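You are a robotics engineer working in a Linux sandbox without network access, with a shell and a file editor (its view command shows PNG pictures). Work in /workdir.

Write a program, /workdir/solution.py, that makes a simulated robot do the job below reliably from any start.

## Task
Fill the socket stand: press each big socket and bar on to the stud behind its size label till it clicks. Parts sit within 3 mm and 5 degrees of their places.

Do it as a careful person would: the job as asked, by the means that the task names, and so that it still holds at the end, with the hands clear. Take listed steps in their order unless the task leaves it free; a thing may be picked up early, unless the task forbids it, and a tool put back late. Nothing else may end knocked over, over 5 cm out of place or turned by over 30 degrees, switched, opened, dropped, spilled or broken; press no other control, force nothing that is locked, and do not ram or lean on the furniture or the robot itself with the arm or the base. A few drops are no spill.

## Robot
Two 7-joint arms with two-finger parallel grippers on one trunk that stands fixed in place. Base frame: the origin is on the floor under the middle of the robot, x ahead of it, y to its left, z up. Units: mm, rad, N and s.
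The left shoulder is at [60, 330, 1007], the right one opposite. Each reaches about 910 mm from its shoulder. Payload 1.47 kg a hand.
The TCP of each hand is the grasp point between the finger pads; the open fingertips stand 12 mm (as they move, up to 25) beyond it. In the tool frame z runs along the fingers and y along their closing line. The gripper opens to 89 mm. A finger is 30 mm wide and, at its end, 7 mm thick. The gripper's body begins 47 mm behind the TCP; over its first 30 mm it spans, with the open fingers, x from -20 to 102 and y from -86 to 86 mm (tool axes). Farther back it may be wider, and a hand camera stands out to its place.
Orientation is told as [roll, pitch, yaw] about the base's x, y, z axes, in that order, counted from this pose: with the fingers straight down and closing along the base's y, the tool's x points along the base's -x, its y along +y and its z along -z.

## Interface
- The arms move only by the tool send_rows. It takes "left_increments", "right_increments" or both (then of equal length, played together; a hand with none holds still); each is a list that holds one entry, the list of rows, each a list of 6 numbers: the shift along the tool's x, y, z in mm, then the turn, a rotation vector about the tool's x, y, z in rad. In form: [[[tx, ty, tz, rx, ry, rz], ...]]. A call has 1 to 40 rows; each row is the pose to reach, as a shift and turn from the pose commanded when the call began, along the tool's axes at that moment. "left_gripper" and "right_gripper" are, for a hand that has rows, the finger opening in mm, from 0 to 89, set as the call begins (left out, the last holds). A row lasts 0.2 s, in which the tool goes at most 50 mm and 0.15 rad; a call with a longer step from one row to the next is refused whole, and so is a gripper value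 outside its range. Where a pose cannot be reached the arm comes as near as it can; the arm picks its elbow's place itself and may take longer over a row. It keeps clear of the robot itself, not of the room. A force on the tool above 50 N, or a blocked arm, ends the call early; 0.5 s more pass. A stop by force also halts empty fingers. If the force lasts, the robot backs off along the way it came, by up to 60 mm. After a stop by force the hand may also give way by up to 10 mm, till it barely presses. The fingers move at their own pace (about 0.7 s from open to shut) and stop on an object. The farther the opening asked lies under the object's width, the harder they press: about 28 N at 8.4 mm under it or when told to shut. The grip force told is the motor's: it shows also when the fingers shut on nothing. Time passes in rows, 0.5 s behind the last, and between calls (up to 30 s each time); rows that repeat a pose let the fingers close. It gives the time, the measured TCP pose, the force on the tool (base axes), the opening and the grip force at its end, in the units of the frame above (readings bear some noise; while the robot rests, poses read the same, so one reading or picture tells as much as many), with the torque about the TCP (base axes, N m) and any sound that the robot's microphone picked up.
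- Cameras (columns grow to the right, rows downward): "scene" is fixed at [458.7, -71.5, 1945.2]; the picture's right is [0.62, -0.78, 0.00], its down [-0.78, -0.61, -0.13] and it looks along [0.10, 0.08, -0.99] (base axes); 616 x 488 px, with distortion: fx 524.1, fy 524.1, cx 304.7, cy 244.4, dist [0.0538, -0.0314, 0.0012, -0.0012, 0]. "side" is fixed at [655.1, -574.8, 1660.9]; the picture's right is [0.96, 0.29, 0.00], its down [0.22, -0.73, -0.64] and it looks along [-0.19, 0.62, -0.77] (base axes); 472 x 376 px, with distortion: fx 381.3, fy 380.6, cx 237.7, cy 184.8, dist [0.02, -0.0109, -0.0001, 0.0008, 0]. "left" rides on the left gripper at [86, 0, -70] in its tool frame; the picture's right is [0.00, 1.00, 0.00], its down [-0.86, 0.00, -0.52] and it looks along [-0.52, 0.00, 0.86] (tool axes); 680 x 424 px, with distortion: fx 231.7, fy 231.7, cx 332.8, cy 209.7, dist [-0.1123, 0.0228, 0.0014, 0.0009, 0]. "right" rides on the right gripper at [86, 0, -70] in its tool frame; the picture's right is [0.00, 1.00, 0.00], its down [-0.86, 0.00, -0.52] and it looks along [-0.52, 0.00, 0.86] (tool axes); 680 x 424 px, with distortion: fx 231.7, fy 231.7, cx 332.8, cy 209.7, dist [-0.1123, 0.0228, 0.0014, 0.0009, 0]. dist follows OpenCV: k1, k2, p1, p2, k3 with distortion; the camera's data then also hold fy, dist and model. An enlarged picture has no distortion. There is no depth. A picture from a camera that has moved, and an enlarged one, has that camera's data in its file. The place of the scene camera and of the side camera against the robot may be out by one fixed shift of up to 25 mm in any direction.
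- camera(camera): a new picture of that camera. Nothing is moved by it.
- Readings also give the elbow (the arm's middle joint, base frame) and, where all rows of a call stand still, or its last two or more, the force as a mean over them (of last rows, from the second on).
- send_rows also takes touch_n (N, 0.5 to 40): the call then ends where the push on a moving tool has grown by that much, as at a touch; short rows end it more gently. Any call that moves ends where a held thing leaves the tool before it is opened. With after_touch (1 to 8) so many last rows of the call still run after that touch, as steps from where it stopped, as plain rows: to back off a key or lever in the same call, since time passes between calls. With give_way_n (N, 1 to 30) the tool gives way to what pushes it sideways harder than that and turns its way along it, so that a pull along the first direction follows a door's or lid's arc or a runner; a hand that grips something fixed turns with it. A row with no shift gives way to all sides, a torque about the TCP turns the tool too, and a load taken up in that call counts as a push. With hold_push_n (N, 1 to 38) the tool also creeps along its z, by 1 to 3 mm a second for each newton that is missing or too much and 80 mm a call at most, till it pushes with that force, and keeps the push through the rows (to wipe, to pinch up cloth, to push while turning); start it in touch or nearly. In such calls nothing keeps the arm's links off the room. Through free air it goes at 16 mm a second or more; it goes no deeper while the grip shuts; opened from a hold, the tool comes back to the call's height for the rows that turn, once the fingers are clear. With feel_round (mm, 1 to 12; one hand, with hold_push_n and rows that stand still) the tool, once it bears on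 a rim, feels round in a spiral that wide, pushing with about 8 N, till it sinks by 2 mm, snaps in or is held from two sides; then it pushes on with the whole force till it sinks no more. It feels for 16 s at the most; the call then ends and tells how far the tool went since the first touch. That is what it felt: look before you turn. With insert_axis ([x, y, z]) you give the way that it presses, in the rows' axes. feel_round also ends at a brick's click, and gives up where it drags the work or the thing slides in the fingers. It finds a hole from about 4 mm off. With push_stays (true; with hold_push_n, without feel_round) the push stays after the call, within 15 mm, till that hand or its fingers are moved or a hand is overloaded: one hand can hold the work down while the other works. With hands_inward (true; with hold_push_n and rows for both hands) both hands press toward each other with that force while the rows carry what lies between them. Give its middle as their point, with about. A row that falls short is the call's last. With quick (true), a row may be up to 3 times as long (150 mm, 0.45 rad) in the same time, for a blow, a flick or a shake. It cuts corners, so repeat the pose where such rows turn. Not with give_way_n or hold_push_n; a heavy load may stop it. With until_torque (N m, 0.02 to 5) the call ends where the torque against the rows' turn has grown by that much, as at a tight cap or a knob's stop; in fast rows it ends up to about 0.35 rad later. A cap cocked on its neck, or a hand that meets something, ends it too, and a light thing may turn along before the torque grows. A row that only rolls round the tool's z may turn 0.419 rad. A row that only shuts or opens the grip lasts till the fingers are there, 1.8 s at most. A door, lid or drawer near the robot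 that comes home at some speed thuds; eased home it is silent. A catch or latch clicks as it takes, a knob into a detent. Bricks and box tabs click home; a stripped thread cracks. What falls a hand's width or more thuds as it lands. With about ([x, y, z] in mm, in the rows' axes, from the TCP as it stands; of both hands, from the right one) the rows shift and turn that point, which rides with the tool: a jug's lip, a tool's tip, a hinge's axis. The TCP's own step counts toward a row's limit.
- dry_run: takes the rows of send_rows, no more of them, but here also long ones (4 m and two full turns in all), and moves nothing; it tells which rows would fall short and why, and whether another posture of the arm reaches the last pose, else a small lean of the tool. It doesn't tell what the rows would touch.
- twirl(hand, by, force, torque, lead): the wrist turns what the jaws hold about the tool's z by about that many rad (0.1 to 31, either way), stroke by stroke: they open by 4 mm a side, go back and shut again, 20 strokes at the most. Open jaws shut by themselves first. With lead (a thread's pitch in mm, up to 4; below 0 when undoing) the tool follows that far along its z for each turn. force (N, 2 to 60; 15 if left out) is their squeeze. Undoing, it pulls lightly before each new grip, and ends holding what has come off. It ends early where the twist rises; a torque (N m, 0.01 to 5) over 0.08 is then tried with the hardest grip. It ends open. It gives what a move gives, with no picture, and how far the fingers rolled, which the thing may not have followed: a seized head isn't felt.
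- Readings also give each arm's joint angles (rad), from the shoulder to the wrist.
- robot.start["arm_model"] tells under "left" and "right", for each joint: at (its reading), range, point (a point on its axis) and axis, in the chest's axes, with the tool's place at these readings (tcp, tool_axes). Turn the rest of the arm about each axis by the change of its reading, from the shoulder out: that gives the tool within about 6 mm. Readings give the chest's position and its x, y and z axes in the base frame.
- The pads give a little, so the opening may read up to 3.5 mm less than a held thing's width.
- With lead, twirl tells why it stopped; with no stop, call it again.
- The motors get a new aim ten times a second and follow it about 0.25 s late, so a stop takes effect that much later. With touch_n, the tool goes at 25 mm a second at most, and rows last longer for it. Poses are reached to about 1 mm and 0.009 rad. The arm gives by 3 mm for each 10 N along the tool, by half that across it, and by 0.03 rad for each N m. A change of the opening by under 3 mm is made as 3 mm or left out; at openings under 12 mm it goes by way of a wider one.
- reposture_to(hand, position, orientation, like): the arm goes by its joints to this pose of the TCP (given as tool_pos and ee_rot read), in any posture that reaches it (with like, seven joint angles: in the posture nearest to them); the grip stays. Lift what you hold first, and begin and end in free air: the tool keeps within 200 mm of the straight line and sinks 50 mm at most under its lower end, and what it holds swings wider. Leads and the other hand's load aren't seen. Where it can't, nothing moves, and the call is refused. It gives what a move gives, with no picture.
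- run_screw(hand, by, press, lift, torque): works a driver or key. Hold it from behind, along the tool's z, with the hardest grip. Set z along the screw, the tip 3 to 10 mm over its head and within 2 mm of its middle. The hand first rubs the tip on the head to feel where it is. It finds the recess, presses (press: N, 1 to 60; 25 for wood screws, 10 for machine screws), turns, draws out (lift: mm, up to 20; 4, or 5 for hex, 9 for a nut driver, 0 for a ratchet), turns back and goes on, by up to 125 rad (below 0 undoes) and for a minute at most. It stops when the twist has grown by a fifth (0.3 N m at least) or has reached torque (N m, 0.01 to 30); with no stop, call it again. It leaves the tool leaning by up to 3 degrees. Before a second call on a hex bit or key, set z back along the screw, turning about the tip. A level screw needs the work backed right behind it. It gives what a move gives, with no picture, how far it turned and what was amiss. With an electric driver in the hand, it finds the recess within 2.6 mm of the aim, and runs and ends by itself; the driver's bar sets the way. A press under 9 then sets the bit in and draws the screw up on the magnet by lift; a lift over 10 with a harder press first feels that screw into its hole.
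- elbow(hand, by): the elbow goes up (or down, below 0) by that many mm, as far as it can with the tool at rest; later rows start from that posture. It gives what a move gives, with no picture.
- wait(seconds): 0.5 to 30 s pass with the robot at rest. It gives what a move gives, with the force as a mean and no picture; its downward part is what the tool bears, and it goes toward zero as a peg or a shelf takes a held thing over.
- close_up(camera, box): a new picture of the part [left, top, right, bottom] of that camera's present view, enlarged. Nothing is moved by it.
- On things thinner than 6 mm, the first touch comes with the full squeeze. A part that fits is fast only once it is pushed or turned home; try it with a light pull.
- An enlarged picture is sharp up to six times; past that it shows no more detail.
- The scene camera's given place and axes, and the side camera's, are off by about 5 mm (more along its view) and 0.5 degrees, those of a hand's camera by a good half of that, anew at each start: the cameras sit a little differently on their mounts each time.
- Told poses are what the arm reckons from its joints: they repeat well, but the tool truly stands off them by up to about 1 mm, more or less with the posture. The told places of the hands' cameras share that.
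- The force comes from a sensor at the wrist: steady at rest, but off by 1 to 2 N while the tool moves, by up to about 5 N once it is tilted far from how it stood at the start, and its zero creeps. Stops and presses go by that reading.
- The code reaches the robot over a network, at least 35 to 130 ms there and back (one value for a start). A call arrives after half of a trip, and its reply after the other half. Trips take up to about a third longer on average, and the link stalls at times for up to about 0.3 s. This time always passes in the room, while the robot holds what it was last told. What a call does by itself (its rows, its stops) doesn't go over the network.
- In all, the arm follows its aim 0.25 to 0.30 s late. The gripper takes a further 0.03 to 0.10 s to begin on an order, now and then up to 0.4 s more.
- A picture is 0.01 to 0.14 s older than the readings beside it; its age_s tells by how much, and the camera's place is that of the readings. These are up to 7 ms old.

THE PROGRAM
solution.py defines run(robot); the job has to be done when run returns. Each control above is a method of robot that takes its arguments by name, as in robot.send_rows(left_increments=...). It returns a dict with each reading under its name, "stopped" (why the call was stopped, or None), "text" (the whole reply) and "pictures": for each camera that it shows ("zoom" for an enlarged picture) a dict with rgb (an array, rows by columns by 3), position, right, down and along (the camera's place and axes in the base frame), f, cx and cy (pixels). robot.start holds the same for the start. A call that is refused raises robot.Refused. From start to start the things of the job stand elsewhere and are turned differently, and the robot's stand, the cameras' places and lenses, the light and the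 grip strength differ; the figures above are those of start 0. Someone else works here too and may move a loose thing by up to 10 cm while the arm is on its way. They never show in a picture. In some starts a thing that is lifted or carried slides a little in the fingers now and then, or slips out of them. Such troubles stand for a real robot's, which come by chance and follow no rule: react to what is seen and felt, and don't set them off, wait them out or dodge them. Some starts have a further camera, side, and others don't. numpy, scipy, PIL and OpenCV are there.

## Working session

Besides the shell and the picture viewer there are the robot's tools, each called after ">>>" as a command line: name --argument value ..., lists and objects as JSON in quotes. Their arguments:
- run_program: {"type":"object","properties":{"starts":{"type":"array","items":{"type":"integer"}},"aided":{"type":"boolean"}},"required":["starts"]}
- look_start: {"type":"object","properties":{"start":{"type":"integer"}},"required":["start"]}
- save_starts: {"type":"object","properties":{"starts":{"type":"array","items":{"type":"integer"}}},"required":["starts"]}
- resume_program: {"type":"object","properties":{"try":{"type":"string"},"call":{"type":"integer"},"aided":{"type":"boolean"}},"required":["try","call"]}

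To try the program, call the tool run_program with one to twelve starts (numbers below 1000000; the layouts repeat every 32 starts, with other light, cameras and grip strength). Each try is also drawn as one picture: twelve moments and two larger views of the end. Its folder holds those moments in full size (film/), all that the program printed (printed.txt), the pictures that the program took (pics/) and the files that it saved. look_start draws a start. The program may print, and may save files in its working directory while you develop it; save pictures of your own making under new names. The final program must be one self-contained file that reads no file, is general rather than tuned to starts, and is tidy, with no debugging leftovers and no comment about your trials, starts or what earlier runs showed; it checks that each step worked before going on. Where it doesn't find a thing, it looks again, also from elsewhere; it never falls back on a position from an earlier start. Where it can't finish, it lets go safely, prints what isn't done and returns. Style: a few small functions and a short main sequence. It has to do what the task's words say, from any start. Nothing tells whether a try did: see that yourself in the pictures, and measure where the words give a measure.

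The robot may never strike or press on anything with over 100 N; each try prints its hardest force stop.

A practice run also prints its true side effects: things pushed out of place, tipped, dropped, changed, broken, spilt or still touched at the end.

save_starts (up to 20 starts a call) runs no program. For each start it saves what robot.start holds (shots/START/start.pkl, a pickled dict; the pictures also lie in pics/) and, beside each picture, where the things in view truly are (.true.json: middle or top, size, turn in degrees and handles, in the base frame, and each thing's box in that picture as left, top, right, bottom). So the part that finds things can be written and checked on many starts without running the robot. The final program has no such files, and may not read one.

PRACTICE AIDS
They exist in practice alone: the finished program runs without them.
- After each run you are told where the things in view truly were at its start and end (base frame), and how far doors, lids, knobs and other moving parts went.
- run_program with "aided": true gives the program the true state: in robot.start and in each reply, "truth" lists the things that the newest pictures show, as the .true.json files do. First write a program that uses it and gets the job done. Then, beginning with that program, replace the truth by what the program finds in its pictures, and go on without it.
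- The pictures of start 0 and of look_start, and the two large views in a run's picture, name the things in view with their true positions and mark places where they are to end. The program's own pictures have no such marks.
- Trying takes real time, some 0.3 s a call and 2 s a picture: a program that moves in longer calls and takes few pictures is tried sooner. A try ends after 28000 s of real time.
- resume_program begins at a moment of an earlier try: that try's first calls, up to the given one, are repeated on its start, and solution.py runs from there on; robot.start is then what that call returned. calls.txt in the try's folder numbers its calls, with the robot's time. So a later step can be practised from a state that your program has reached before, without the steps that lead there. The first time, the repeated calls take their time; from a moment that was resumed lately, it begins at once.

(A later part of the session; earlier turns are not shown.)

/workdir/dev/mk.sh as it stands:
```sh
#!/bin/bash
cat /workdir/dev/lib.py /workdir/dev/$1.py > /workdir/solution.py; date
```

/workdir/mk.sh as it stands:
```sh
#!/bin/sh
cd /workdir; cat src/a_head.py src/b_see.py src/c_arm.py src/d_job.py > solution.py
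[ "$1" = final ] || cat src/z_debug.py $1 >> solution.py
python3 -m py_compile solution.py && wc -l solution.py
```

>>> run_program --starts '[131,166,201,236,271,306,341,376,411,446]'

```text
start 131: the program ran to its end; ended at 935 s after 542 calls; force stops 0; side effects: none; picture: runs/026_start131/film.png
truly, at the start (base frame, mm): socket stand middle [582.0, 24.0, 916.0], turned -97.0 degrees; short ten millimetre socket middle [570.0, 274.0, 919.0], turned -99.0 degrees; short twelve millimetre socket middle [540.0, 318.0, 919.0], turned -80.0 degrees; short thirteen millimetre socket middle [501.0, -338.0, 911.0], turned -170.0 degrees; short fourteen millimetre socket middle [586.0, -217.0, 911.0], turned 61.0 degrees; short fifteen millimetre socket middle [494.0, -202.0, 919.0], turned -147.0 degrees; short seventeen millimetre socket middle [598.0, -303.0, 919.0], turned -115.0 degrees; short nineteen millimetre socket middle [497.0, 260.0, 919.0], turned -107.0 degrees; short twenty-two millimetre socket middle [592.0, 340.0, 919.0], turned -112.0 degrees; deep thirteen millimetre socket middle [740.0, -126.0, 938.0], turned -102.0 degrees; deep seventeen millimetre socket middle [676.0, 337.0, 938.0], turned -91.0 degrees; deep nineteen millimetre socket middle [495.0, 383.0, 938.0], turned -113.0 degrees; deep twenty-one millimetre socket middle [700.0, 274.0, 938.0], turned -70.0 degrees; deep twenty-four millimetre socket middle [681.0, 384.0, 938.0], turned -88.0 degrees; short half-inch bar middle [672.0, -304.0, 937.0], turned -103.0 degrees; long half-inch bar middle [721.0, -296.0, 962.0], turned -106.0 degrees
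truly, at the end (base frame, mm): socket stand middle [582.0, 24.0, 916.0], turned -97.0 degrees; short ten millimetre socket middle [575.0, 180.0, 939.0], turned 174.0 degrees; short twelve millimetre socket middle [569.0, 137.0, 939.0], turned -9.0 degrees; short thirteen millimetre socket middle [564.0, 93.0, 939.0], turned -98.0 degrees; short fourteen millimetre socket middle [559.0, 49.0, 939.0], turned -95.0 degrees; short fifteen millimetre socket middle [553.0, 5.0, 939.0], turned -97.0 degrees; short seventeen millimetre socket middle [548.0, -38.0, 939.0], turned -96.0 degrees; short nineteen millimetre socket middle [543.0, -82.0, 939.0], turned 172.0 degrees; short twenty-two millimetre socket middle [538.0, -126.0, 939.0], turned 172.0 degrees; deep thirteen millimetre socket middle [642.0, 168.0, 958.0], turned -96.0 degrees; deep seventeen millimetre socket middle [636.0, 118.0, 959.0], turned -95.0 degrees; deep nineteen millimetre socket middle [629.0, 69.0, 959.0], turned 174.0 degrees; deep twenty-one millimetre socket middle [624.0, 19.0, 958.0], turned -97.0 degrees; deep twenty-four millimetre socket middle [617.0, -30.0, 959.0], turned 173.0 degrees; short half-inch bar middle [612.0, -80.0, 958.0], turned -9.0 degrees; long half-inch bar middle [605.0, -130.0, 983.0], turned -97.0 degrees
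13 is gone
Not on their studs: none

start 166: the program ran to its end; ended at 1120 s after 679 calls; force stops 0; side effects: none; picture: runs/026_start166/film.png
truly, at the start (base frame, mm): socket stand middle [634.0, 176.0, 916.0], turned -89.0 degrees; short ten millimetre socket middle [507.0, 377.0, 919.0], turned -99.0 degrees; short twelve millimetre socket middle [525.0, 500.0, 919.0], turned -81.0 degrees; short thirteen millimetre socket middle [634.0, -84.0, 919.0], turned -126.0 degrees; short fourteen millimetre socket middle [575.0, -103.0, 911.0], turned 159.0 degrees; short fifteen millimetre socket middle [502.0, -30.0, 919.0], turned -118.0 degrees; short seventeen millimetre socket middle [539.0, -165.0, 919.0], turned -85.0 degrees; short nineteen millimetre socket middle [513.0, 323.0, 913.0], turned -51.0 degrees; short twenty-two millimetre socket middle [601.0, 481.0, 919.0], turned -96.0 degrees; deep thirteen millimetre socket middle [751.0, -58.0, 938.0], turned -116.0 degrees; deep seventeen millimetre socket middle [689.0, 462.0, 938.0], turned -83.0 degrees; deep nineteen millimetre socket middle [542.0, 551.0, 938.0], turned -126.0 degrees; deep twenty-one millimetre socket middle [656.0, 397.0, 938.0], turned -77.0 degrees; deep twenty-four millimetre socket middle [655.0, 510.0, 938.0], turned -78.0 degrees; short half-inch bar middle [694.0, -109.0, 937.0], turned -44.0 degrees; long half-inch bar middle [702.0, -60.0, 962.0], turned -101.0 degrees
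truly, at the end (base frame, mm): socket stand middle [634.0, 176.0, 916.0], turned -89.0 degrees; short ten millimetre socket middle [604.0, 330.0, 939.0], turned -89.0 degrees; short twelve millimetre socket middle [605.0, 285.0, 939.0], turned -178.0 degrees; short thirteen millimetre socket middle [606.0, 241.0, 939.0], turned -179.0 degrees; short fourteen millimetre socket middle [607.0, 197.0, 939.0], turned -90.0 degrees; short fifteen millimetre socket middle [608.0, 154.0, 939.0], turned -90.0 degrees; short seventeen millimetre socket middle [609.0, 110.0, 939.0], turned -88.0 degrees; short nineteen millimetre socket middle [610.0, 66.0, 939.0], turned 3.0 degrees; short twenty-two millimetre socket middle [611.0, 22.0, 939.0], turned -177.0 degrees; deep thirteen millimetre socket middle [672.0, 327.0, 959.0], turned -90.0 degrees; deep seventeen millimetre socket middle [673.0, 277.0, 958.0], turned -86.0 degrees; deep nineteen millimetre socket middle [675.0, 227.0, 959.0], turned -177.0 degrees; deep twenty-one millimetre socket middle [676.0, 177.0, 959.0], turned -180.0 degrees; deep twenty-four millimetre socket middle [677.0, 127.0, 959.0], turned -179.0 degrees; short half-inch bar middle [678.0, 77.0, 958.0], turned 1.0 degrees; long half-inch bar middle [679.0, 27.0, 983.0], turned -88.0 degrees
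the left arm was stopped: stopped in row 5 (left hand): the held thing left the tool; the commanded pose is now the measured one
the left arm was stopped: stopped in row 4 (left hand): the held thing left the tool; the commanded pose is now the measured one
Not on their studs: none

start 201: the program ran to its end; ended at 1260 s after 747 calls; force stops 1, the hardest at 50 N; side effects: none; picture: runs/026_start201/film.png
truly, at the start (base frame, mm): socket stand middle [630.0, 66.0, 916.0], turned -85.0 degrees; short ten millimetre socket middle [492.0, 252.0, 911.0], turned -21.0 degrees; short twelve millimetre socket middle [525.0, 363.0, 919.0], turned -99.0 degrees; short thirteen millimetre socket middle [512.0, -267.0, 919.0], turned -120.0 degrees; short fourteen millimetre socket middle [506.0, -63.0, 919.0], turned -87.0 degrees; short fifteen millimetre socket middle [504.0, -173.0, 919.0], turned -117.0 degrees; short seventeen millimetre socket middle [568.0, -210.0, 912.0], turned 0.0 degrees; short nineteen millimetre socket middle [493.0, 307.0, 919.0], turned -116.0 degrees; short twenty-two millimetre socket middle [595.0, 370.0, 919.0], turned -91.0 degrees; deep thirteen millimetre socket middle [703.0, -167.0, 938.0], turned -122.0 degrees; deep seventeen millimetre socket middle [651.0, 347.0, 938.0], turned -65.0 degrees; deep nineteen millimetre socket middle [615.0, 463.0, 938.0], turned -89.0 degrees; deep twenty-one millimetre socket middle [674.0, 293.0, 938.0], turned -80.0 degrees; deep twenty-four millimetre socket middle [520.0, 429.0, 938.0], turned -117.0 degrees; short half-inch bar middle [624.0, -278.0, 910.0], turned -28.0 degrees; long half-inch bar middle [722.0, -243.0, 962.0], turned -76.0 degrees
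truly, at the end (base frame, mm): socket stand middle [630.0, 66.0, 916.0], turned -85.0 degrees; short ten millimetre socket middle [591.0, 218.0, 939.0], turned -85.0 degrees; short twelve millimetre socket middle [594.0, 174.0, 939.0], turned -84.0 degrees; short thirteen millimetre socket middle [598.0, 130.0, 939.0], turned -87.0 degrees; short fourteen millimetre socket middle [602.0, 86.0, 939.0], turned -85.0 degrees; short fifteen millimetre socket middle [606.0, 42.0, 939.0], turned -85.0 degrees; short seventeen millimetre socket middle [609.0, -2.0, 939.0], turned 95.0 degrees; short nineteen millimetre socket middle [613.0, -45.0, 939.0], turned -174.0 degrees; short twenty-two millimetre socket middle [617.0, -89.0, 939.0], turned -176.0 degrees; deep thirteen millimetre socket middle [659.0, 219.0, 959.0], turned -86.0 degrees; deep seventeen millimetre socket middle [663.0, 169.0, 959.0], turned -86.0 degrees; deep nineteen millimetre socket middle [667.0, 120.0, 959.0], turned -176.0 degrees; deep twenty-one millimetre socket middle [671.0, 70.0, 958.0], turned -87.0 degrees; deep twenty-four millimetre socket middle [676.0, 20.0, 959.0], turned -174.0 degrees; short half-inch bar middle [680.0, -30.0, 958.0], turned 3.0 degrees; long half-inch bar middle [684.0, -80.0, 983.0], turned -86.0 degrees
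the left arm was stopped: stopped in row 5 (left hand): the held thing left the tool; the commanded pose is now the measured one
the left arm was stopped: stopped in row 19 (left hand): the held thing left the tool; the commanded pose is now the measured one
10 is gone
Not on their studs: none

start 236: the program ran to its end; ended at 1304 s after 770 calls; force stops 0; side effects: none; picture: runs/026_start236/film.png
truly, at the start (base frame, mm): socket stand middle [633.0, 70.0, 916.0], turned -90.0 degrees; short ten millimetre socket middle [626.0, 294.0, 911.0], turned 70.0 degrees; short twelve millimetre socket middle [534.0, 377.0, 919.0], turned -100.0 degrees; short thirteen millimetre socket middle [628.0, -269.0, 919.0], turned -87.0 degrees; short fourteen millimetre socket middle [647.0, -142.0, 911.0], turned -175.0 degrees; short fifteen millimetre socket middle [535.0, -124.0, 919.0], turned -94.0 degrees; short seventeen millimetre socket middle [633.0, -200.0, 919.0], turned -143.0 degrees; short nineteen millimetre socket middle [556.0, 309.0, 913.0], turned 38.0 degrees; short twenty-two millimetre socket middle [654.0, 355.0, 919.0], turned -77.0 degrees; deep thirteen millimetre socket middle [807.0, -129.0, 938.0], turned -67.0 degrees; deep seventeen millimetre socket middle [682.0, 302.0, 938.0], turned -54.0 degrees; deep nineteen millimetre socket middle [643.0, 420.0, 938.0], turned -116.0 degrees; deep twenty-one millimetre socket middle [754.0, 328.0, 938.0], turned -71.0 degrees; deep twenty-four millimetre socket middle [739.0, 412.0, 938.0], turned -81.0 degrees; short half-inch bar middle [735.0, -206.0, 937.0], turned -89.0 degrees; long half-inch bar middle [681.0, -230.0, 962.0], turned -106.0 degrees
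truly, at the end (base frame, mm): socket stand middle [633.0, 70.0, 916.0], turned -90.0 degrees; short ten millimetre socket middle [607.0, 224.0, 939.0], turned -1.0 degrees; short twelve millimetre socket middle [607.0, 180.0, 939.0], turned -180.0 degrees; short thirteen millimetre socket middle [607.0, 136.0, 939.0], turned -1.0 degrees; short fourteen millimetre socket middle [607.0, 92.0, 939.0], turned -88.0 degrees; short fifteen millimetre socket middle [607.0, 48.0, 939.0], turned -90.0 degrees; short seventeen millimetre socket middle [607.0, 4.0, 939.0], turned -89.0 degrees; short nineteen millimetre socket middle [607.0, -40.0, 939.0], turned 0.0 degrees; short twenty-two millimetre socket middle [607.0, -84.0, 939.0], turned 180.0 degrees; deep thirteen millimetre socket middle [675.0, 220.0, 959.0], turned -2.0 degrees; deep seventeen millimetre socket middle [675.0, 170.0, 959.0], turned -92.0 degrees; deep nineteen millimetre socket middle [675.0, 120.0, 960.0], turned 178.0 degrees; deep twenty-one millimetre socket middle [675.0, 70.0, 959.0], turned -180.0 degrees; deep twenty-four millimetre socket middle [675.0, 20.0, 959.0], turned -178.0 degrees; short half-inch bar middle [675.0, -30.0, 958.0], turned -89.0 degrees; long half-inch bar middle [675.0, -80.0, 983.0], turned -88.0 degrees
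bar 125 is not where it was
the fingers did not close on bar 125
the fingers did not close on bar 125
Not on their studs: none

start 271: the program ran to its end; ended at 856 s after 498 calls; force stops 0; side effects: none; picture: runs/026_start271/film.png
truly, at the start (base frame, mm): socket stand middle [602.0, 27.0, 916.0], turned -93.0 degrees; short ten millimetre socket middle [494.0, 208.0, 919.0], turned -91.0 degrees; short twelve millimetre socket middle [492.0, 313.0, 911.0], turned 103.0 degrees; short thirteen millimetre socket middle [489.0, -306.0, 919.0], turned -82.0 degrees; short fourteen millimetre socket middle [560.0, -199.0, 919.0], turned -95.0 degrees; short fifteen millimetre socket middle [506.0, -222.0, 919.0], turned -121.0 degrees; short seventeen millimetre socket middle [543.0, -326.0, 912.0], turned 166.0 degrees; short nineteen millimetre socket middle [538.0, 249.0, 919.0], turned -100.0 degrees; short twenty-two millimetre socket middle [559.0, 309.0, 919.0], turned -99.0 degrees; deep thirteen millimetre socket middle [756.0, -176.0, 938.0], turned -95.0 degrees; deep seventeen millimetre socket middle [684.0, 331.0, 938.0], turned -92.0 degrees; deep nineteen millimetre socket middle [531.0, 378.0, 938.0], turned -83.0 degrees; deep twenty-one millimetre socket middle [665.0, 254.0, 938.0], turned -84.0 degrees; deep twenty-four millimetre socket middle [624.0, 361.0, 938.0], turned -91.0 degrees; short half-inch bar middle [649.0, -300.0, 937.0], turned -92.0 degrees; long half-inch bar middle [642.0, -261.0, 962.0], turned -84.0 degrees
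truly, at the end (base frame, mm): socket stand middle [602.0, 27.0, 916.0], turned -93.0 degrees; short ten millimetre socket middle [585.0, 183.0, 939.0], turned -92.0 degrees; short twelve millimetre socket middle [582.0, 139.0, 939.0], turned 178.0 degrees; short thirteen millimetre socket middle [580.0, 95.0, 939.0], turned -3.0 degrees; short fourteen millimetre socket middle [577.0, 51.0, 939.0], turned -3.0 degrees; short fifteen millimetre socket middle [575.0, 7.0, 939.0], turned -93.0 degrees; short seventeen millimetre socket middle [572.0, -37.0, 939.0], turned 177.0 degrees; short nineteen millimetre socket middle [569.0, -81.0, 939.0], turned -93.0 degrees; short twenty-two millimetre socket middle [567.0, -125.0, 939.0], turned 87.0 degrees; deep thirteen millimetre socket middle [653.0, 175.0, 959.0], turned -93.0 degrees; deep seventeen millimetre socket middle [650.0, 125.0, 959.0], turned 175.0 degrees; deep nineteen millimetre socket middle [647.0, 74.0, 959.0], turned 176.0 degrees; deep twenty-one millimetre socket middle [644.0, 25.0, 959.0], turned -94.0 degrees; deep twenty-four millimetre socket middle [641.0, -25.0, 958.0], turned 177.0 degrees; short half-inch bar middle [638.0, -75.0, 958.0], turned -93.0 degrees; long half-inch bar middle [635.0, -125.0, 983.0], turned -93.0 degrees
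Not on their studs: none

start 306: the program ran to its end; ended at 1253 s after 721 calls; force stops 0; side effects: none; picture: runs/026_start306/film.png
truly, at the start (base frame, mm): socket stand middle [620.0, 19.0, 916.0], turned -90.0 degrees; short ten millimetre socket middle [582.0, 260.0, 919.0], turned -81.0 degrees; short twelve millimetre socket middle [491.0, 286.0, 919.0], turned -124.0 degrees; short thirteen millimetre socket middle [574.0, -313.0, 919.0], turned -129.0 degrees; short fourteen millimetre socket middle [622.0, -232.0, 919.0], turned -119.0 degrees; short fifteen millimetre socket middle [506.0, -144.0, 911.0], turned 61.0 degrees; short seventeen millimetre socket middle [576.0, -267.0, 919.0], turned -90.0 degrees; short nineteen millimetre socket middle [524.0, 236.0, 919.0], turned -83.0 degrees; short twenty-two millimetre socket middle [594.0, 314.0, 915.0], turned 0.0 degrees; deep thirteen millimetre socket middle [705.0, -206.0, 938.0], turned -95.0 degrees; deep seventeen millimetre socket middle [704.0, 247.0, 938.0], turned -115.0 degrees; deep nineteen millimetre socket middle [614.0, 365.0, 938.0], turned -74.0 degrees; deep twenty-one millimetre socket middle [645.0, 238.0, 938.0], turned -79.0 degrees; deep twenty-four millimetre socket middle [681.0, 364.0, 938.0], turned -91.0 degrees; short half-inch bar middle [657.0, -325.0, 910.0], turned -16.0 degrees; long half-inch bar middle [725.0, -271.0, 962.0], turned -72.0 degrees
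truly, at the end (base frame, mm): socket stand middle [620.0, 19.0, 916.0], turned -90.0 degrees; short ten millimetre socket middle [593.0, 173.0, 939.0], turned -89.0 degrees; short twelve millimetre socket middle [593.0, 129.0, 939.0], turned -180.0 degrees; short thirteen millimetre socket middle [594.0, 85.0, 939.0], turned -2.0 degrees; short fourteen millimetre socket middle [594.0, 41.0, 939.0], turned -91.0 degrees; short fifteen millimetre socket middle [594.0, -3.0, 939.0], turned -90.0 degrees; short seventeen millimetre socket middle [594.0, -47.0, 939.0], turned -88.0 degrees; short nineteen millimetre socket middle [595.0, -91.0, 939.0], turned -90.0 degrees; short twenty-two millimetre socket middle [595.0, -135.0, 939.0], turned 90.0 degrees; deep thirteen millimetre socket middle [661.0, 169.0, 958.0], turned -1.0 degrees; deep seventeen millimetre socket middle [661.0, 119.0, 959.0], turned -178.0 degrees; deep nineteen millimetre socket middle [662.0, 69.0, 958.0], turned -92.0 degrees; deep twenty-one millimetre socket middle [662.0, 19.0, 958.0], turned -90.0 degrees; deep twenty-four millimetre socket middle [662.0, -30.0, 959.0], turned -178.0 degrees; short half-inch bar middle [663.0, -81.0, 958.0], turned 0.0 degrees; long half-inch bar middle [663.0, -131.0, 983.0], turned -88.0 degrees
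the right arm was stopped: stopped in row 10 (right hand): the held thing left the tool; the commanded pose is now the measured one
the left arm was stopped: stopped in row 5 (left hand): the held thing left the tool; the commanded pose is now the measured one
the right arm was stopped: stopped in row 9 (right hand): the held thing left the tool; the commanded pose is now the measured one
Not on their studs: none

start 341: the program ran to its end; ended at 1499 s after 822 calls; force stops 0; side effects: none; picture: runs/026_start341/film.png
truly, at the start (base frame, mm): socket stand middle [548.0, 8.0, 916.0], turned -89.0 degrees; short ten millimetre socket middle [549.0, 238.0, 919.0], turned -37.0 degrees; short twelve millimetre socket middle [447.0, 309.0, 919.0], turned -125.0 degrees; short thirteen millimetre socket middle [458.0, -267.0, 911.0], turned -159.0 degrees; short fourteen millimetre socket middle [516.0, -250.0, 919.0], turned -120.0 degrees; short fifteen millimetre socket middle [444.0, -212.0, 911.0], turned 179.0 degrees; short seventeen millimetre socket middle [596.0, -246.0, 912.0], turned -8.0 degrees; short nineteen millimetre socket middle [445.0, 226.0, 919.0], turned -68.0 degrees; short twenty-two millimetre socket middle [512.0, 304.0, 919.0], turned -81.0 degrees; deep thirteen millimetre socket middle [658.0, -133.0, 938.0], turned -106.0 degrees; deep seventeen millimetre socket middle [608.0, 317.0, 938.0], turned -86.0 degrees; deep nineteen millimetre socket middle [515.0, 397.0, 913.0], turned 173.0 degrees; deep twenty-one millimetre socket middle [612.0, 254.0, 938.0], turned -73.0 degrees; deep twenty-four millimetre socket middle [618.0, 370.0, 938.0], turned -77.0 degrees; short half-inch bar middle [657.0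, -331.0, 910.0], turned 128.0 degrees; long half-inch bar middle [551.0, -311.0, 962.0], turned -87.0 degrees
truly, at the end (base frame, mm): socket stand middle [548.0, 8.0, 916.0], turned -89.0 degrees; short ten millimetre socket middle [520.0, 162.0, 939.0], turned 1.0 degrees; short twelve millimetre socket middle [521.0, 118.0, 939.0], turned -180.0 degrees; short thirteen millimetre socket middle [522.0, 74.0, 939.0], turned -89.0 degrees; short fourteen millimetre socket middle [522.0, 30.0, 939.0], turned -90.0 degrees; short fifteen millimetre socket middle [523.0, -14.0, 939.0], turned 3.0 degrees; short seventeen millimetre socket middle [523.0, -58.0, 939.0], turned -88.0 degrees; short nineteen millimetre socket middle [524.0, -102.0, 939.0], turned -88.0 degrees; short twenty-two millimetre socket middle [524.0, -146.0, 939.0], turned -179.0 degrees; deep thirteen millimetre socket middle [589.0, 159.0, 959.0], turned -90.0 degrees; deep seventeen millimetre socket middle [589.0, 109.0, 959.0], turned 179.0 degrees; deep nineteen millimetre socket middle [590.0, 58.0, 959.0], turned 179.0 degrees; deep twenty-one millimetre socket middle [591.0, 8.0, 959.0], turned -90.0 degrees; deep twenty-four millimetre socket middle [590.0, -41.0, 959.0], turned -179.0 degrees; short half-inch bar middle [592.0, -91.0, 958.0], turned -178.0 degrees; long half-inch bar middle [592.0, -141.0, 983.0], turned -89.0 degrees
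the left arm was stopped: stopped in row 15 (left hand): the held thing left the tool; the commanded pose is now the measured one
the left arm was stopped: stopped in row 5 (left hand): the held thing left the tool; the commanded pose is now the measured one
the left arm was stopped: stopped in row 18 (left hand): the held thing left the tool; the commanded pose is now the measured one
Not on their studs: none

start 376: the program ran to its end; ended at 1189 s after 708 calls; force stops 0; side effects: none; picture: runs/026_start376/film.png
truly, at the start (base frame, mm): socket stand middle [529.0, 66.0, 916.0], turned -88.0 degrees; short ten millimetre socket middle [461.0, 324.0, 919.0], turned -68.0 degrees; short twelve millimetre socket middle [413.0, 296.0, 919.0], turned -118.0 degrees; short thirteen millimetre socket middle [393.0, -198.0, 919.0], turned -84.0 degrees; short fourteen millimetre socket middle [495.0, -159.0, 919.0], turned -109.0 degrees; short fifteen millimetre socket middle [409.0, -144.0, 911.0], turned -155.0 degrees; short seventeen millimetre socket middle [475.0, -211.0, 919.0], turned -130.0 degrees; short nineteen millimetre socket middle [418.0, 213.0, 919.0], turned -89.0 degrees; short twenty-two millimetre socket middle [488.0, 380.0, 919.0], turned -87.0 degrees; deep thirteen millimetre socket middle [562.0, -160.0, 911.0], turned 111.0 degrees; deep seventeen millimetre socket middle [540.0, 390.0, 938.0], turned -99.0 degrees; deep nineteen millimetre socket middle [424.0, 452.0, 913.0], turned -8.0 degrees; deep twenty-one millimetre socket middle [572.0, 314.0, 938.0], turned -93.0 degrees; deep twenty-four millimetre socket middle [575.0, 461.0, 916.0], turned -50.0 degrees; short half-inch bar middle [609.0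, -280.0, 910.0], turned -178.0 degrees; long half-inch bar middle [643.0, -147.0, 962.0], turned -58.0 degrees
truly, at the end (base frame, mm): socket stand middle [529.0, 66.0, 916.0], turned -88.0 degrees; short ten millimetre socket middle [498.0, 219.0, 939.0], turned -87.0 degrees; short twelve millimetre socket middle [500.0, 175.0, 939.0], turned -178.0 degrees; short thirteen millimetre socket middle [501.0, 131.0, 939.0], turned -90.0 degrees; short fourteen millimetre socket middle [502.0, 87.0, 939.0], turned 2.0 degrees; short fifteen millimetre socket middle [504.0, 43.0, 939.0], turned 3.0 degrees; short seventeen millimetre socket middle [505.0, -1.0, 939.0], turned -88.0 degrees; short nineteen millimetre socket middle [506.0, -45.0, 939.0], turned -178.0 degrees; short twenty-two millimetre socket middle [507.0, -89.0, 939.0], turned 180.0 degrees; deep thirteen millimetre socket middle [566.0, 217.0, 959.0], turned -87.0 degrees; deep seventeen millimetre socket middle [568.0, 167.0, 959.0], turned -88.0 degrees; deep nineteen millimetre socket middle [569.0, 117.0, 959.0], turned 0.0 degrees; deep twenty-one millimetre socket middle [571.0, 67.0, 959.0], turned -87.0 degrees; deep twenty-four millimetre socket middle [572.0, 17.0, 958.0], turned 90.0 degrees; short half-inch bar middle [574.0, -33.0, 958.0], turned 2.0 degrees; long half-inch bar middle [575.0, -83.0, 983.0], turned -89.0 degrees
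19 deep is gone
Not on their studs: none

start 411: the program ran to its end; ended at 1099 s after 640 calls; force stops 0; side effects: none; picture: runs/026_start411/film.png
truly, at the start (base frame, mm): socket stand middle [598.0, 126.0, 916.0], turned -87.0 degrees; short ten millimetre socket middle [616.0, 359.0, 919.0], turned -105.0 degrees; short twelve millimetre socket middle [511.0, 374.0, 911.0], turned -141.0 degrees; short thirteen millimetre socket middle [522.0, -177.0, 919.0], turned -74.0 degrees; short fourteen millimetre socket middle [496.0, -116.0, 919.0], turned -99.0 degrees; short fifteen millimetre socket middle [491.0, -26.0, 919.0], turned -89.0 degrees; short seventeen millimetre socket middle [584.0, -176.0, 919.0], turned -127.0 degrees; short nineteen millimetre socket middle [483.0, 308.0, 919.0], turned -92.0 degrees; short twenty-two millimetre socket middle [635.0, 428.0, 919.0], turned -114.0 degrees; deep thirteen millimetre socket middle [656.0, -111.0, 911.0], turned 47.0 degrees; deep seventeen millimetre socket middle [700.0, 416.0, 938.0], turned -74.0 degrees; deep nineteen millimetre socket middle [520.0, 476.0, 938.0], turned -109.0 degrees; deep twenty-one millimetre socket middle [680.0, 363.0, 938.0], turned -106.0 degrees; deep twenty-four millimetre socket middle [642.0, 505.0, 916.0], turned -102.0 degrees; short half-inch bar middle [700.0, -203.0, 910.0], turned -25.0 degrees; long half-inch bar middle [730.0, -68.0, 962.0], turned -55.0 degrees
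truly, at the end (base frame, mm): socket stand middle [598.0, 126.0, 916.0], turned -87.0 degrees; short ten millimetre socket middle [563.0, 278.0, 939.0], turned -176.0 degrees; short twelve millimetre socket middle [566.0, 234.0, 939.0], turned 93.0 degrees; short thirteen millimetre socket middle [568.0, 190.0, 939.0], turned 4.0 degrees; short fourteen millimetre socket middle [571.0, 146.0, 939.0], turned -88.0 degrees; short fifteen millimetre socket middle [573.0, 102.0, 939.0], turned -88.0 degrees; short seventeen millimetre socket middle [576.0, 58.0, 939.0], turned -87.0 degrees; short nineteen millimetre socket middle [578.0, 14.0, 939.0], turned -178.0 degrees; short twenty-two millimetre socket middle [581.0, -30.0, 939.0], turned -87.0 degrees; deep thirteen millimetre socket middle [631.0, 278.0, 959.0], turned 2.0 degrees; deep seventeen millimetre socket middle [634.0, 228.0, 959.0], turned -87.0 degrees; deep nineteen millimetre socket middle [637.0, 178.0, 959.0], turned -178.0 degrees; deep twenty-one millimetre socket middle [640.0, 128.0, 959.0], turned -177.0 degrees; deep twenty-four millimetre socket middle [643.0, 78.0, 959.0], turned 92.0 degrees; short half-inch bar middle [645.0, 28.0, 958.0], turned -178.0 degrees; long half-inch bar middle [648.0, -22.0, 983.0], turned -87.0 degrees
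the left arm was stopped: stopped in row 13 (left hand): the held thing left the tool; the commanded pose is now the measured one
Not on their studs: none

start 446: the program ran to its end; ended at 952 s after 556 calls; force stops 0; side effects: none; picture: runs/026_start446/film.png
truly, at the start (base frame, mm): socket stand middle [533.0, 20.0, 916.0], turned -90.0 degrees; short ten millimetre socket middle [500.0, 287.0, 919.0], turned -86.0 degrees; short twelve millimetre socket middle [453.0, 258.0, 919.0], turned -115.0 degrees; short thirteen millimetre socket middle [453.0, -307.0, 911.0], turned 47.0 degrees; short fourteen millimetre socket middle [643.0, -143.0, 919.0], turned -86.0 degrees; short fifteen millimetre socket middle [464.0, -219.0, 919.0], turned -111.0 degrees; short seventeen millimetre socket middle [565.0, -292.0, 919.0], turned -132.0 degrees; short nineteen millimetre socket middle [433.0, 192.0, 919.0], turned -95.0 degrees; short twenty-two millimetre socket middle [526.0, 343.0, 919.0], turned -102.0 degrees; deep thirteen millimetre socket middle [662.0, -214.0, 938.0], turned -90.0 degrees; deep seventeen millimetre socket middle [616.0, 309.0, 938.0], turned -76.0 degrees; deep nineteen millimetre socket middle [434.0, 365.0, 938.0], turned -108.0 degrees; deep twenty-one millimetre socket middle [594.0, 250.0, 914.0], turned 123.0 degrees; deep twenty-four millimetre socket middle [631.0, 402.0, 916.0], turned -174.0 degrees; short half-inch bar middle [631.0, -308.0, 937.0], turned -53.0 degrees; long half-inch bar middle [663.0, -256.0, 962.0], turned -54.0 degrees
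truly, at the end (base frame, mm): socket stand middle [533.0, 20.0, 916.0], turned -90.0 degrees; short ten millimetre socket middle [507.0, 174.0, 939.0], turned 179.0 degrees; short twelve millimetre socket middle [507.0, 130.0, 939.0], turned 180.0 degrees; short thirteen millimetre socket middle [507.0, 86.0, 939.0], turned -89.0 degrees; short fourteen millimetre socket middle [507.0, 42.0, 939.0], turned -90.0 degrees; short fifteen millimetre socket middle [507.0, -2.0, 939.0], turned -89.0 degrees; short seventeen millimetre socket middle [507.0, -46.0, 939.0], turned 0.0 degrees; short nineteen millimetre socket middle [507.0, -90.0, 939.0], turned 178.0 degrees; short twenty-two millimetre socket middle [507.0, -134.0, 939.0], turned -180.0 degrees; deep thirteen millimetre socket middle [575.0, 170.0, 959.0], turned 2.0 degrees; deep seventeen millimetre socket middle [575.0, 120.0, 959.0], turned -88.0 degrees; deep nineteen millimetre socket middle [575.0, 69.0, 959.0], turned 180.0 degrees; deep twenty-one millimetre socket middle [575.0, 20.0, 959.0], turned -2.0 degrees; deep twenty-four millimetre socket middle [575.0, -30.0, 959.0], turned -1.0 degrees; short half-inch bar middle [575.0, -80.0, 958.0], turned 0.0 degrees; long half-inch bar middle [575.0, -130.0, 983.0], turned 0.0 degrees
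12 is gone
Not on their studs: none
```

```bash
cd /workdir; cp solution.py tmp/final_026.py; ls runs/026_start236/pics | wc -l; ls runs/026_start236/pics | head -200 | tr '\n' ' ' | cut -c1-1500; echo; grep -v "send_rows$\|close_up$\|dry_run$" runs/026_start201/calls.txt | head; grep -v "send_rows$\|close_up$\|dry_run$" runs/026_start236/calls.txt | head -20
```

```text
360
000_left.json 000_left.png 000_right.json 000_right.png 000_scene.json 000_scene.png 000_side.json 000_side.png 010_scene.json 010_scene.png 013_zoom.json 013_zoom.png 015_zoom.json 015_zoom.png 018_zoom.json 018_zoom.png 020_zoom.json 020_zoom.png 027_zoom.json 027_zoom.png 031_zoom.json 031_zoom.png 033_zoom.json 033_zoom.png 036_zoom.json 036_zoom.png 040_zoom.json 040_zoom.png 042_zoom.json 042_zoom.png 046_zoom.json 046_zoom.png 048_zoom.json 048_zoom.png 050_zoom.json 050_zoom.png 053_zoom.json 053_zoom.png 055_zoom.json 055_zoom.png 057_zoom.json 057_zoom.png 060_zoom.json 060_zoom.png 065_zoom.json 065_zoom.png 067_zoom.json 067_zoom.png 069_zoom.json 069_zoom.png 072_zoom.json 072_zoom.png 074_zoom.json 074_zoom.png 076_zoom.json 076_zoom.png 079_zoom.json 079_zoom.png 081_zoom.json 081_zoom.png 085_zoom.json 085_zoom.png 088_zoom.json 088_zoom.png 091_zoom.json 091_zoom.png 096_zoom.json 096_zoom.png 100_zoom.json 100_zoom.png 118_zoom.json 118_zoom.png 121_zoom.json 121_zoom.png 126_zoom.json 126_zoom.png 130_zoom.json 130_zoom.png 148_zoom.json 148_zoom.png 151_zoom.json 151_zoom.png 156_zoom.json 156_zoom.png 159_zoom.json 159_zoom.png 176_zoom.json 176_zoom.png 179_zoom.json 179_zoom.png 184_zoom.json 184_zoom.png 186_zoom.json 186_zoom.png 204_zoom.json 204_zoom.png 208_zoom.json 208_zoom.png 212_zoom.json 212_zoom.png 217_zoom.json 217_zoom.png 233_zoom.json 233_zoom.png 237_zoom.json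 237_zoom.png 247_zoom.json 247_zoom.png 250_zoom.json 250_zoom.png 262_zoom.

7 16.1 s camera
15 32.1 s elbow
35 64.2 s elbow
36 65.1 s elbow
39 68.2 s elbow
42 71.1 s elbow
47 76.3 s elbow
50 79.2 s elbow
55 86.7 s elbow
72 104.9 s elbow
7 17.6 s elbow
8 17.6 s camera
20 42.2 s elbow
23 47.3 s elbow
35 65.2 s elbow
68 103.1 s elbow
175 288.9 s elbow
183 306.7 s elbow
235 406.0 s elbow
313 556.0 s elbow
315 559.5 s elbow
331 592.9 s elbow
333 596.5 s elbow
423 743.2 s elbow
515 899.3 s elbow
547 953.5 s elbow
564 971.5 s elbow
568 977.5 s elbow
570 981.8 s elbow
587 1000.2 s elbow
```

View /workdir/runs/026_start236/film.png

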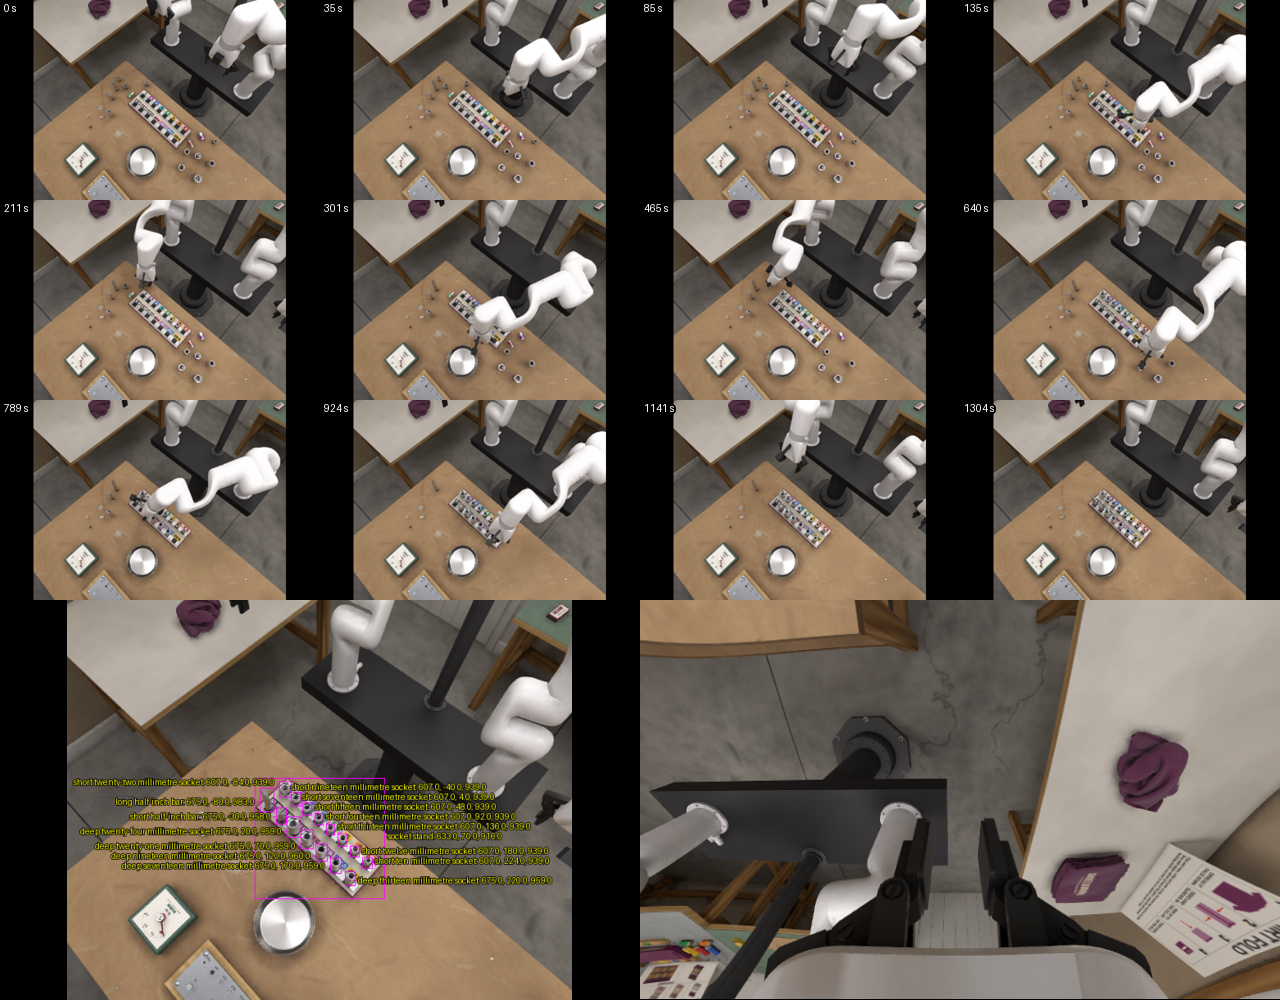

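```bash
cd /workdir; ./mk.sh
```

```text
1529 solution.py
```

>>> run_program --starts '[236,201]' --aided true

```text
start 236: the program ran to its end; ended at 1133 s after 665 calls; force stops 0; side effects: none; picture: runs/027_start236/film.png
truly, at the start (base frame, mm): socket stand middle [633.0, 70.0, 916.0], turned -90.0 degrees; short ten millimetre socket middle [626.0, 294.0, 911.0], turned 70.0 degrees; short twelve millimetre socket middle [534.0, 377.0, 919.0], turned -100.0 degrees; short thirteen millimetre socket middle [628.0, -269.0, 919.0], turned -87.0 degrees; short fourteen millimetre socket middle [647.0, -142.0, 911.0], turned -175.0 degrees; short fifteen millimetre socket middle [535.0, -124.0, 919.0], turned -94.0 degrees; short seventeen millimetre socket middle [633.0, -200.0, 919.0], turned -143.0 degrees; short nineteen millimetre socket middle [556.0, 309.0, 913.0], turned 38.0 degrees; short twenty-two millimetre socket middle [654.0, 355.0, 919.0], turned -77.0 degrees; deep thirteen millimetre socket middle [807.0, -129.0, 938.0], turned -67.0 degrees; deep seventeen millimetre socket middle [682.0, 302.0, 938.0], turned -54.0 degrees; deep nineteen millimetre socket middle [643.0, 420.0, 938.0], turned -116.0 degrees; deep twenty-one millimetre socket middle [754.0, 328.0, 938.0], turned -71.0 degrees; deep twenty-four millimetre socket middle [739.0, 412.0, 938.0], turned -81.0 degrees; short half-inch bar middle [735.0, -206.0, 937.0], turned -89.0 degrees; long half-inch bar middle [681.0, -230.0, 962.0], turned -106.0 degrees
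truly, at the end (base frame, mm): socket stand middle [633.0, 70.0, 916.0], turned -90.0 degrees; short ten millimetre socket middle [607.0, 224.0, 939.0], turned -178.0 degrees; short twelve millimetre socket middle [607.0, 180.0, 939.0], turned -179.0 degrees; short thirteen millimetre socket middle [607.0, 136.0, 939.0], turned -1.0 degrees; short fourteen millimetre socket middle [607.0, 92.0, 939.0], turned -89.0 degrees; short fifteen millimetre socket middle [607.0, 48.0, 939.0], turned -90.0 degrees; short seventeen millimetre socket middle [607.0, 4.0, 939.0], turned -92.0 degrees; short nineteen millimetre socket middle [607.0, -40.0, 939.0], turned 1.0 degrees; short twenty-two millimetre socket middle [607.0, -84.0, 939.0], turned 179.0 degrees; deep thirteen millimetre socket middle [675.0, 220.0, 959.0], turned 0.0 degrees; deep seventeen millimetre socket middle [675.0, 170.0, 959.0], turned -92.0 degrees; deep nineteen millimetre socket middle [675.0, 120.0, 958.0], turned 178.0 degrees; deep twenty-one millimetre socket middle [675.0, 70.0, 958.0], turned 180.0 degrees; deep twenty-four millimetre socket middle [675.0, 20.0, 959.0], turned -178.0 degrees; short half-inch bar middle [675.0, -30.0, 958.0], turned -89.0 degrees; long half-inch bar middle [675.0, -80.0, 983.0], turned -88.0 degrees
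B 13 deep | press 19 deep True | #544 bar 125 is not where it was | #664 Not on their studs: none | VERDICT ALL SEATED | calls 665 pics 141 clock 1133 cpu 129 elbow 1139 MB 598

start 201: the program ran to its end; ended at 1607 s after 947 calls; force stops 0; side effects: none; picture: runs/027_start201/film.png
truly, at the start (base frame, mm): socket stand middle [630.0, 66.0, 916.0], turned -85.0 degrees; short ten millimetre socket middle [492.0, 252.0, 911.0], turned -21.0 degrees; short twelve millimetre socket middle [525.0, 363.0, 919.0], turned -99.0 degrees; short thirteen millimetre socket middle [512.0, -267.0, 919.0], turned -120.0 degrees; short fourteen millimetre socket middle [506.0, -63.0, 919.0], turned -87.0 degrees; short fifteen millimetre socket middle [504.0, -173.0, 919.0], turned -117.0 degrees; short seventeen millimetre socket middle [568.0, -210.0, 912.0], turned 0.0 degrees; short nineteen millimetre socket middle [493.0, 307.0, 919.0], turned -116.0 degrees; short twenty-two millimetre socket middle [595.0, 370.0, 919.0], turned -91.0 degrees; deep thirteen millimetre socket middle [703.0, -167.0, 938.0], turned -122.0 degrees; deep seventeen millimetre socket middle [651.0, 347.0, 938.0], turned -65.0 degrees; deep nineteen millimetre socket middle [615.0, 463.0, 938.0], turned -89.0 degrees; deep twenty-one millimetre socket middle [674.0, 293.0, 938.0], turned -80.0 degrees; deep twenty-four millimetre socket middle [520.0, 429.0, 938.0], turned -117.0 degrees; short half-inch bar middle [624.0, -278.0, 910.0], turned -28.0 degrees; long half-inch bar middle [722.0, -243.0, 962.0], turned -76.0 degrees
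truly, at the end (base frame, mm): socket stand middle [630.0, 66.0, 916.0], turned -85.0 degrees; short ten millimetre socket middle [591.0, 218.0, 939.0], turned -83.0 degrees; short twelve millimetre socket middle [594.0, 174.0, 939.0], turned -87.0 degrees; short thirteen millimetre socket middle [598.0, 130.0, 939.0], turned -87.0 degrees; short fourteen millimetre socket middle [602.0, 86.0, 939.0], turned -85.0 degrees; short fifteen millimetre socket middle [606.0, 42.0, 939.0], turned -85.0 degrees; short seventeen millimetre socket middle [609.0, -2.0, 939.0], turned 6.0 degrees; short nineteen millimetre socket middle [613.0, -45.0, 939.0], turned 94.0 degrees; short twenty-two millimetre socket middle [617.0, -89.0, 939.0], turned -86.0 degrees; deep thirteen millimetre socket middle [659.0, 219.0, 959.0], turned -87.0 degrees; deep seventeen millimetre socket middle [663.0, 169.0, 959.0], turned -86.0 degrees; deep nineteen millimetre socket middle [667.0, 120.0, 959.0], turned -176.0 degrees; deep twenty-one millimetre socket middle [671.0, 70.0, 959.0], turned -84.0 degrees; deep twenty-four millimetre socket middle [676.0, 20.0, 959.0], turned -174.0 degrees; short half-inch bar middle [680.0, -30.0, 958.0], turned 4.0 degrees; long half-inch bar middle [684.0, -80.0, 983.0], turned -85.0 degrees
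#137 14 is gone | #223 the left arm was stopped: stopped in row 4 (left hand): the held thing | B 19 | #273 the left arm was stopped: stopped in row 5 (left hand): the held thing | #382 the left arm was stopped: stopped in row 8 (left hand): the held thing | #639 the left arm was stopped: stopped in row 22 (left hand): the held thin | #776 the left arm was stopped: stopped in row 12 (left hand): the held thin | B 21 deep | #946 Not on their studs: none | VERDICT ALL SEATED | calls 947 pics 227 clock 1607 cpu 234 elbow 1170 MB 644
```

```bash
cd /workdir; sed -n '/^== 19 deep/,/^== 21 deep/p' runs/027_start236/dbg.txt | cut -c1-200 | head -40; sed -n '/^== bar 125/,$p' runs/027_start236/dbg.txt | grep -v "^      #" | cut -c1-200 | head -30; paste <(awk '{print $1,$2,$4}' runs/026_start236/calls.txt) <(awk '{print $1,$2,$4}' runs/027_start236/calls.txt) | awk '$3!=$6{print; n++} n>3{exit}'; python3 tmp/slips.py '027_*'
```

```text
== 19 deep #373 t=674 
   seen 19 deep [640.8 419.6 899.1]  err [-2.2 -0.4 -0.4] yaw -0.5 tilt 0
   plan left [640.8 419.6 977.1  10.   10. ] -> [673.5 119.8 996.9 -53.5  10. ] seat cost 1
   picked #382 gap 26.4 off [ 0.1 -0.1 -0.3  0.2  0.1] INHAND [2.  0.6 1.6] t0 y0 J[-0.2  0.3  0.   1.7 -0.   1.   0. ]
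   slide [0.] 0.66
   stand [-0.1 -0.3  0.  -0. ] labels 1 off [ 0.7  0.2 -0.5  0.4 -0.1] INHAND [0.5 0.6 0.8] t0 y0 J[ 0.1  0.5  0.3  1.2 -0.   1.3 -0.6]
      #389 [ 673.9  120.  1005.1] F [1.6 1.4 1.3] gap 26.0  
      #390 [ 674.   120.2 1002.9] F [1.3 0.8 1.5] gap 26.0  
      #391 [ 674.   120.2 1002.2] F [0.2 0.9 4.1] gap 26.0  
      #392 [ 674.2  119.7 1001.5] F [0.6 0.6 6.1] gap 26.0  
   enter h 4.9 F [0.  0.1 8.5] False TRUE [ 1.2 -0.   4.5] t1 y-2
      #393 [ 674.2  119.9 1000.8] F [1.1 0.2 8.3] gap 26.0  
      #394 [ 674.3  119.4 1000.1] F [ 0.3  0.7 10.5] gap 26.0  
      #395 [674.2 119.5 997.4] F [0.1 0.7 9.8] gap 26.0  
      #396 [674.5 119.4 994.9] F [ 0.1  1.  10.1] gap 26.0  
      #397 [674.2 119.8 992.8] F [ 0.   0.9 10.3] gap 26.0  
   ENGAGED 19 deep True click False pitch 10 depth -3.8 TRUE [0.4 0.6 3.5] t0 y-2
   let go F [ 2.8 -0.4  0.2] [674.2 120.  992.8 -53.3  10.4] J[ 0.1  0.5  0.3  1.3 -0.   1.2 -0.6]
   before press TRUE [0.4 0.6 3.5] t0 y-2
      #404 [ 679.7  111.1 1027.6] F [0.7 0.4 2.2] gap 17.2  
      #405 [ 679.2  111.3 1027.5] F [0.3 0.3 5.7] gap 17.2  
      #406 [ 679.6  110.8 1027.5] F [0.3 0.3 8. ] gap 17.2  
      #407 [ 679.5  111.6 1023.9] F [0.2 0.9 7.4] gap 17.2  snap
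   PRESSED 19 deep True click True TRUE [ 0.4  0.6 -0.5] t0 y-2
== 21 deep #409 t=729 
== bar 125 #536 t=942 
!! bar 125 is not where it was
   stand [-0.6 -0.1 -0.  -0. ] labels 5 off [0. 0. 0. 0. 0.] False J[ 0.  -0.3 -0.3  1.9  0.   1.1 -0.3]
   stand [-0.2 -0.2 -0.1 -0.1] labels 7 off [0. 0. 0. 0. 0.] False J[ 0.  -0.3 -0.3  1.9  0.   1.1 -0.3]
survey #633 t=1080: bar 125;
== bar 125 #633 t=1080 
   seen bar 125 [ 680.5 -229.6  899.1]  err [-0.5  0.4 -0.4] yaw -6.0 tilt 0
   plan right [ 680.5 -229.6 1013.1   -0.    10. ] -> [ 675.2  -79.4 1033.3   22.1   10. ] seat cost 1
   picked #641 gap 16.3 off [ 0.4  0.1  0.3 -0.1  0.1] INHAND [ 0.3 -0.1  1.2] t0 y6 J[ 0.3  0.4 -0.2  1.4  0.1  1.1  0.1]
   slide [0.] 0.77
   stand [-0.1 -0.7 -0.  -0. ] labels 1 off [ 0.1  0.   0.2 -0.1  0.2] INHAND [-0.1 -0.4  1.3] t0 y6 J[ 0.4  0.6 -0.1  1.   0.   1.4 -0. ]
   enter h 1.1 F [-0.3  0.   7.7] False TRUE [ 0.4 -0.2  1.5] t0 y2
   ENGAGED bar 125 True click True pitch 10 depth -4.9 TRUE [ 0.4 -0.2  0.5] t0 y2
   let go F [4.3 1.2 0.2] [ 675.4  -80.  1028.7   17.9   10.4] J[ 0.4  0.5 -0.1  1.2  0.   1.2  0.1]
!! Not on their studs: none
VERDICT ALL SEATED
calls 665 pics 141 clock 1133 cpu 129 elbow 1139 MB 598
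122 202.5 close_up	122 207.7 send_rows
123 204.4 dry_run	123 207.8 close_up
124 206.6 send_rows	124 209.8 dry_run
125 206.7 close_up	125 212.0 send_rows
027_start201 19       seat  row  4 lift  38 went 309 at [31 11 77] OVER moved  51 tilt   0 ONSTAND
027_start201 19       stand row  5 lift  44 went  33 at [-39  44  93] OVER moved  32 tilt   0 ONSTAND
027_start201 10       seat  row  8 lift  31 went  47 at [-218   -2   71]      moved  36 tilt   0 
027_start201 21 deep  seat  row 22 lift  38 went 198 at [-24  76 117]      moved  42 tilt  90 
027_start201 19       seat  row 12 lift  29 went 166 at [-181   97   69]      moved  50 tilt   0 
```

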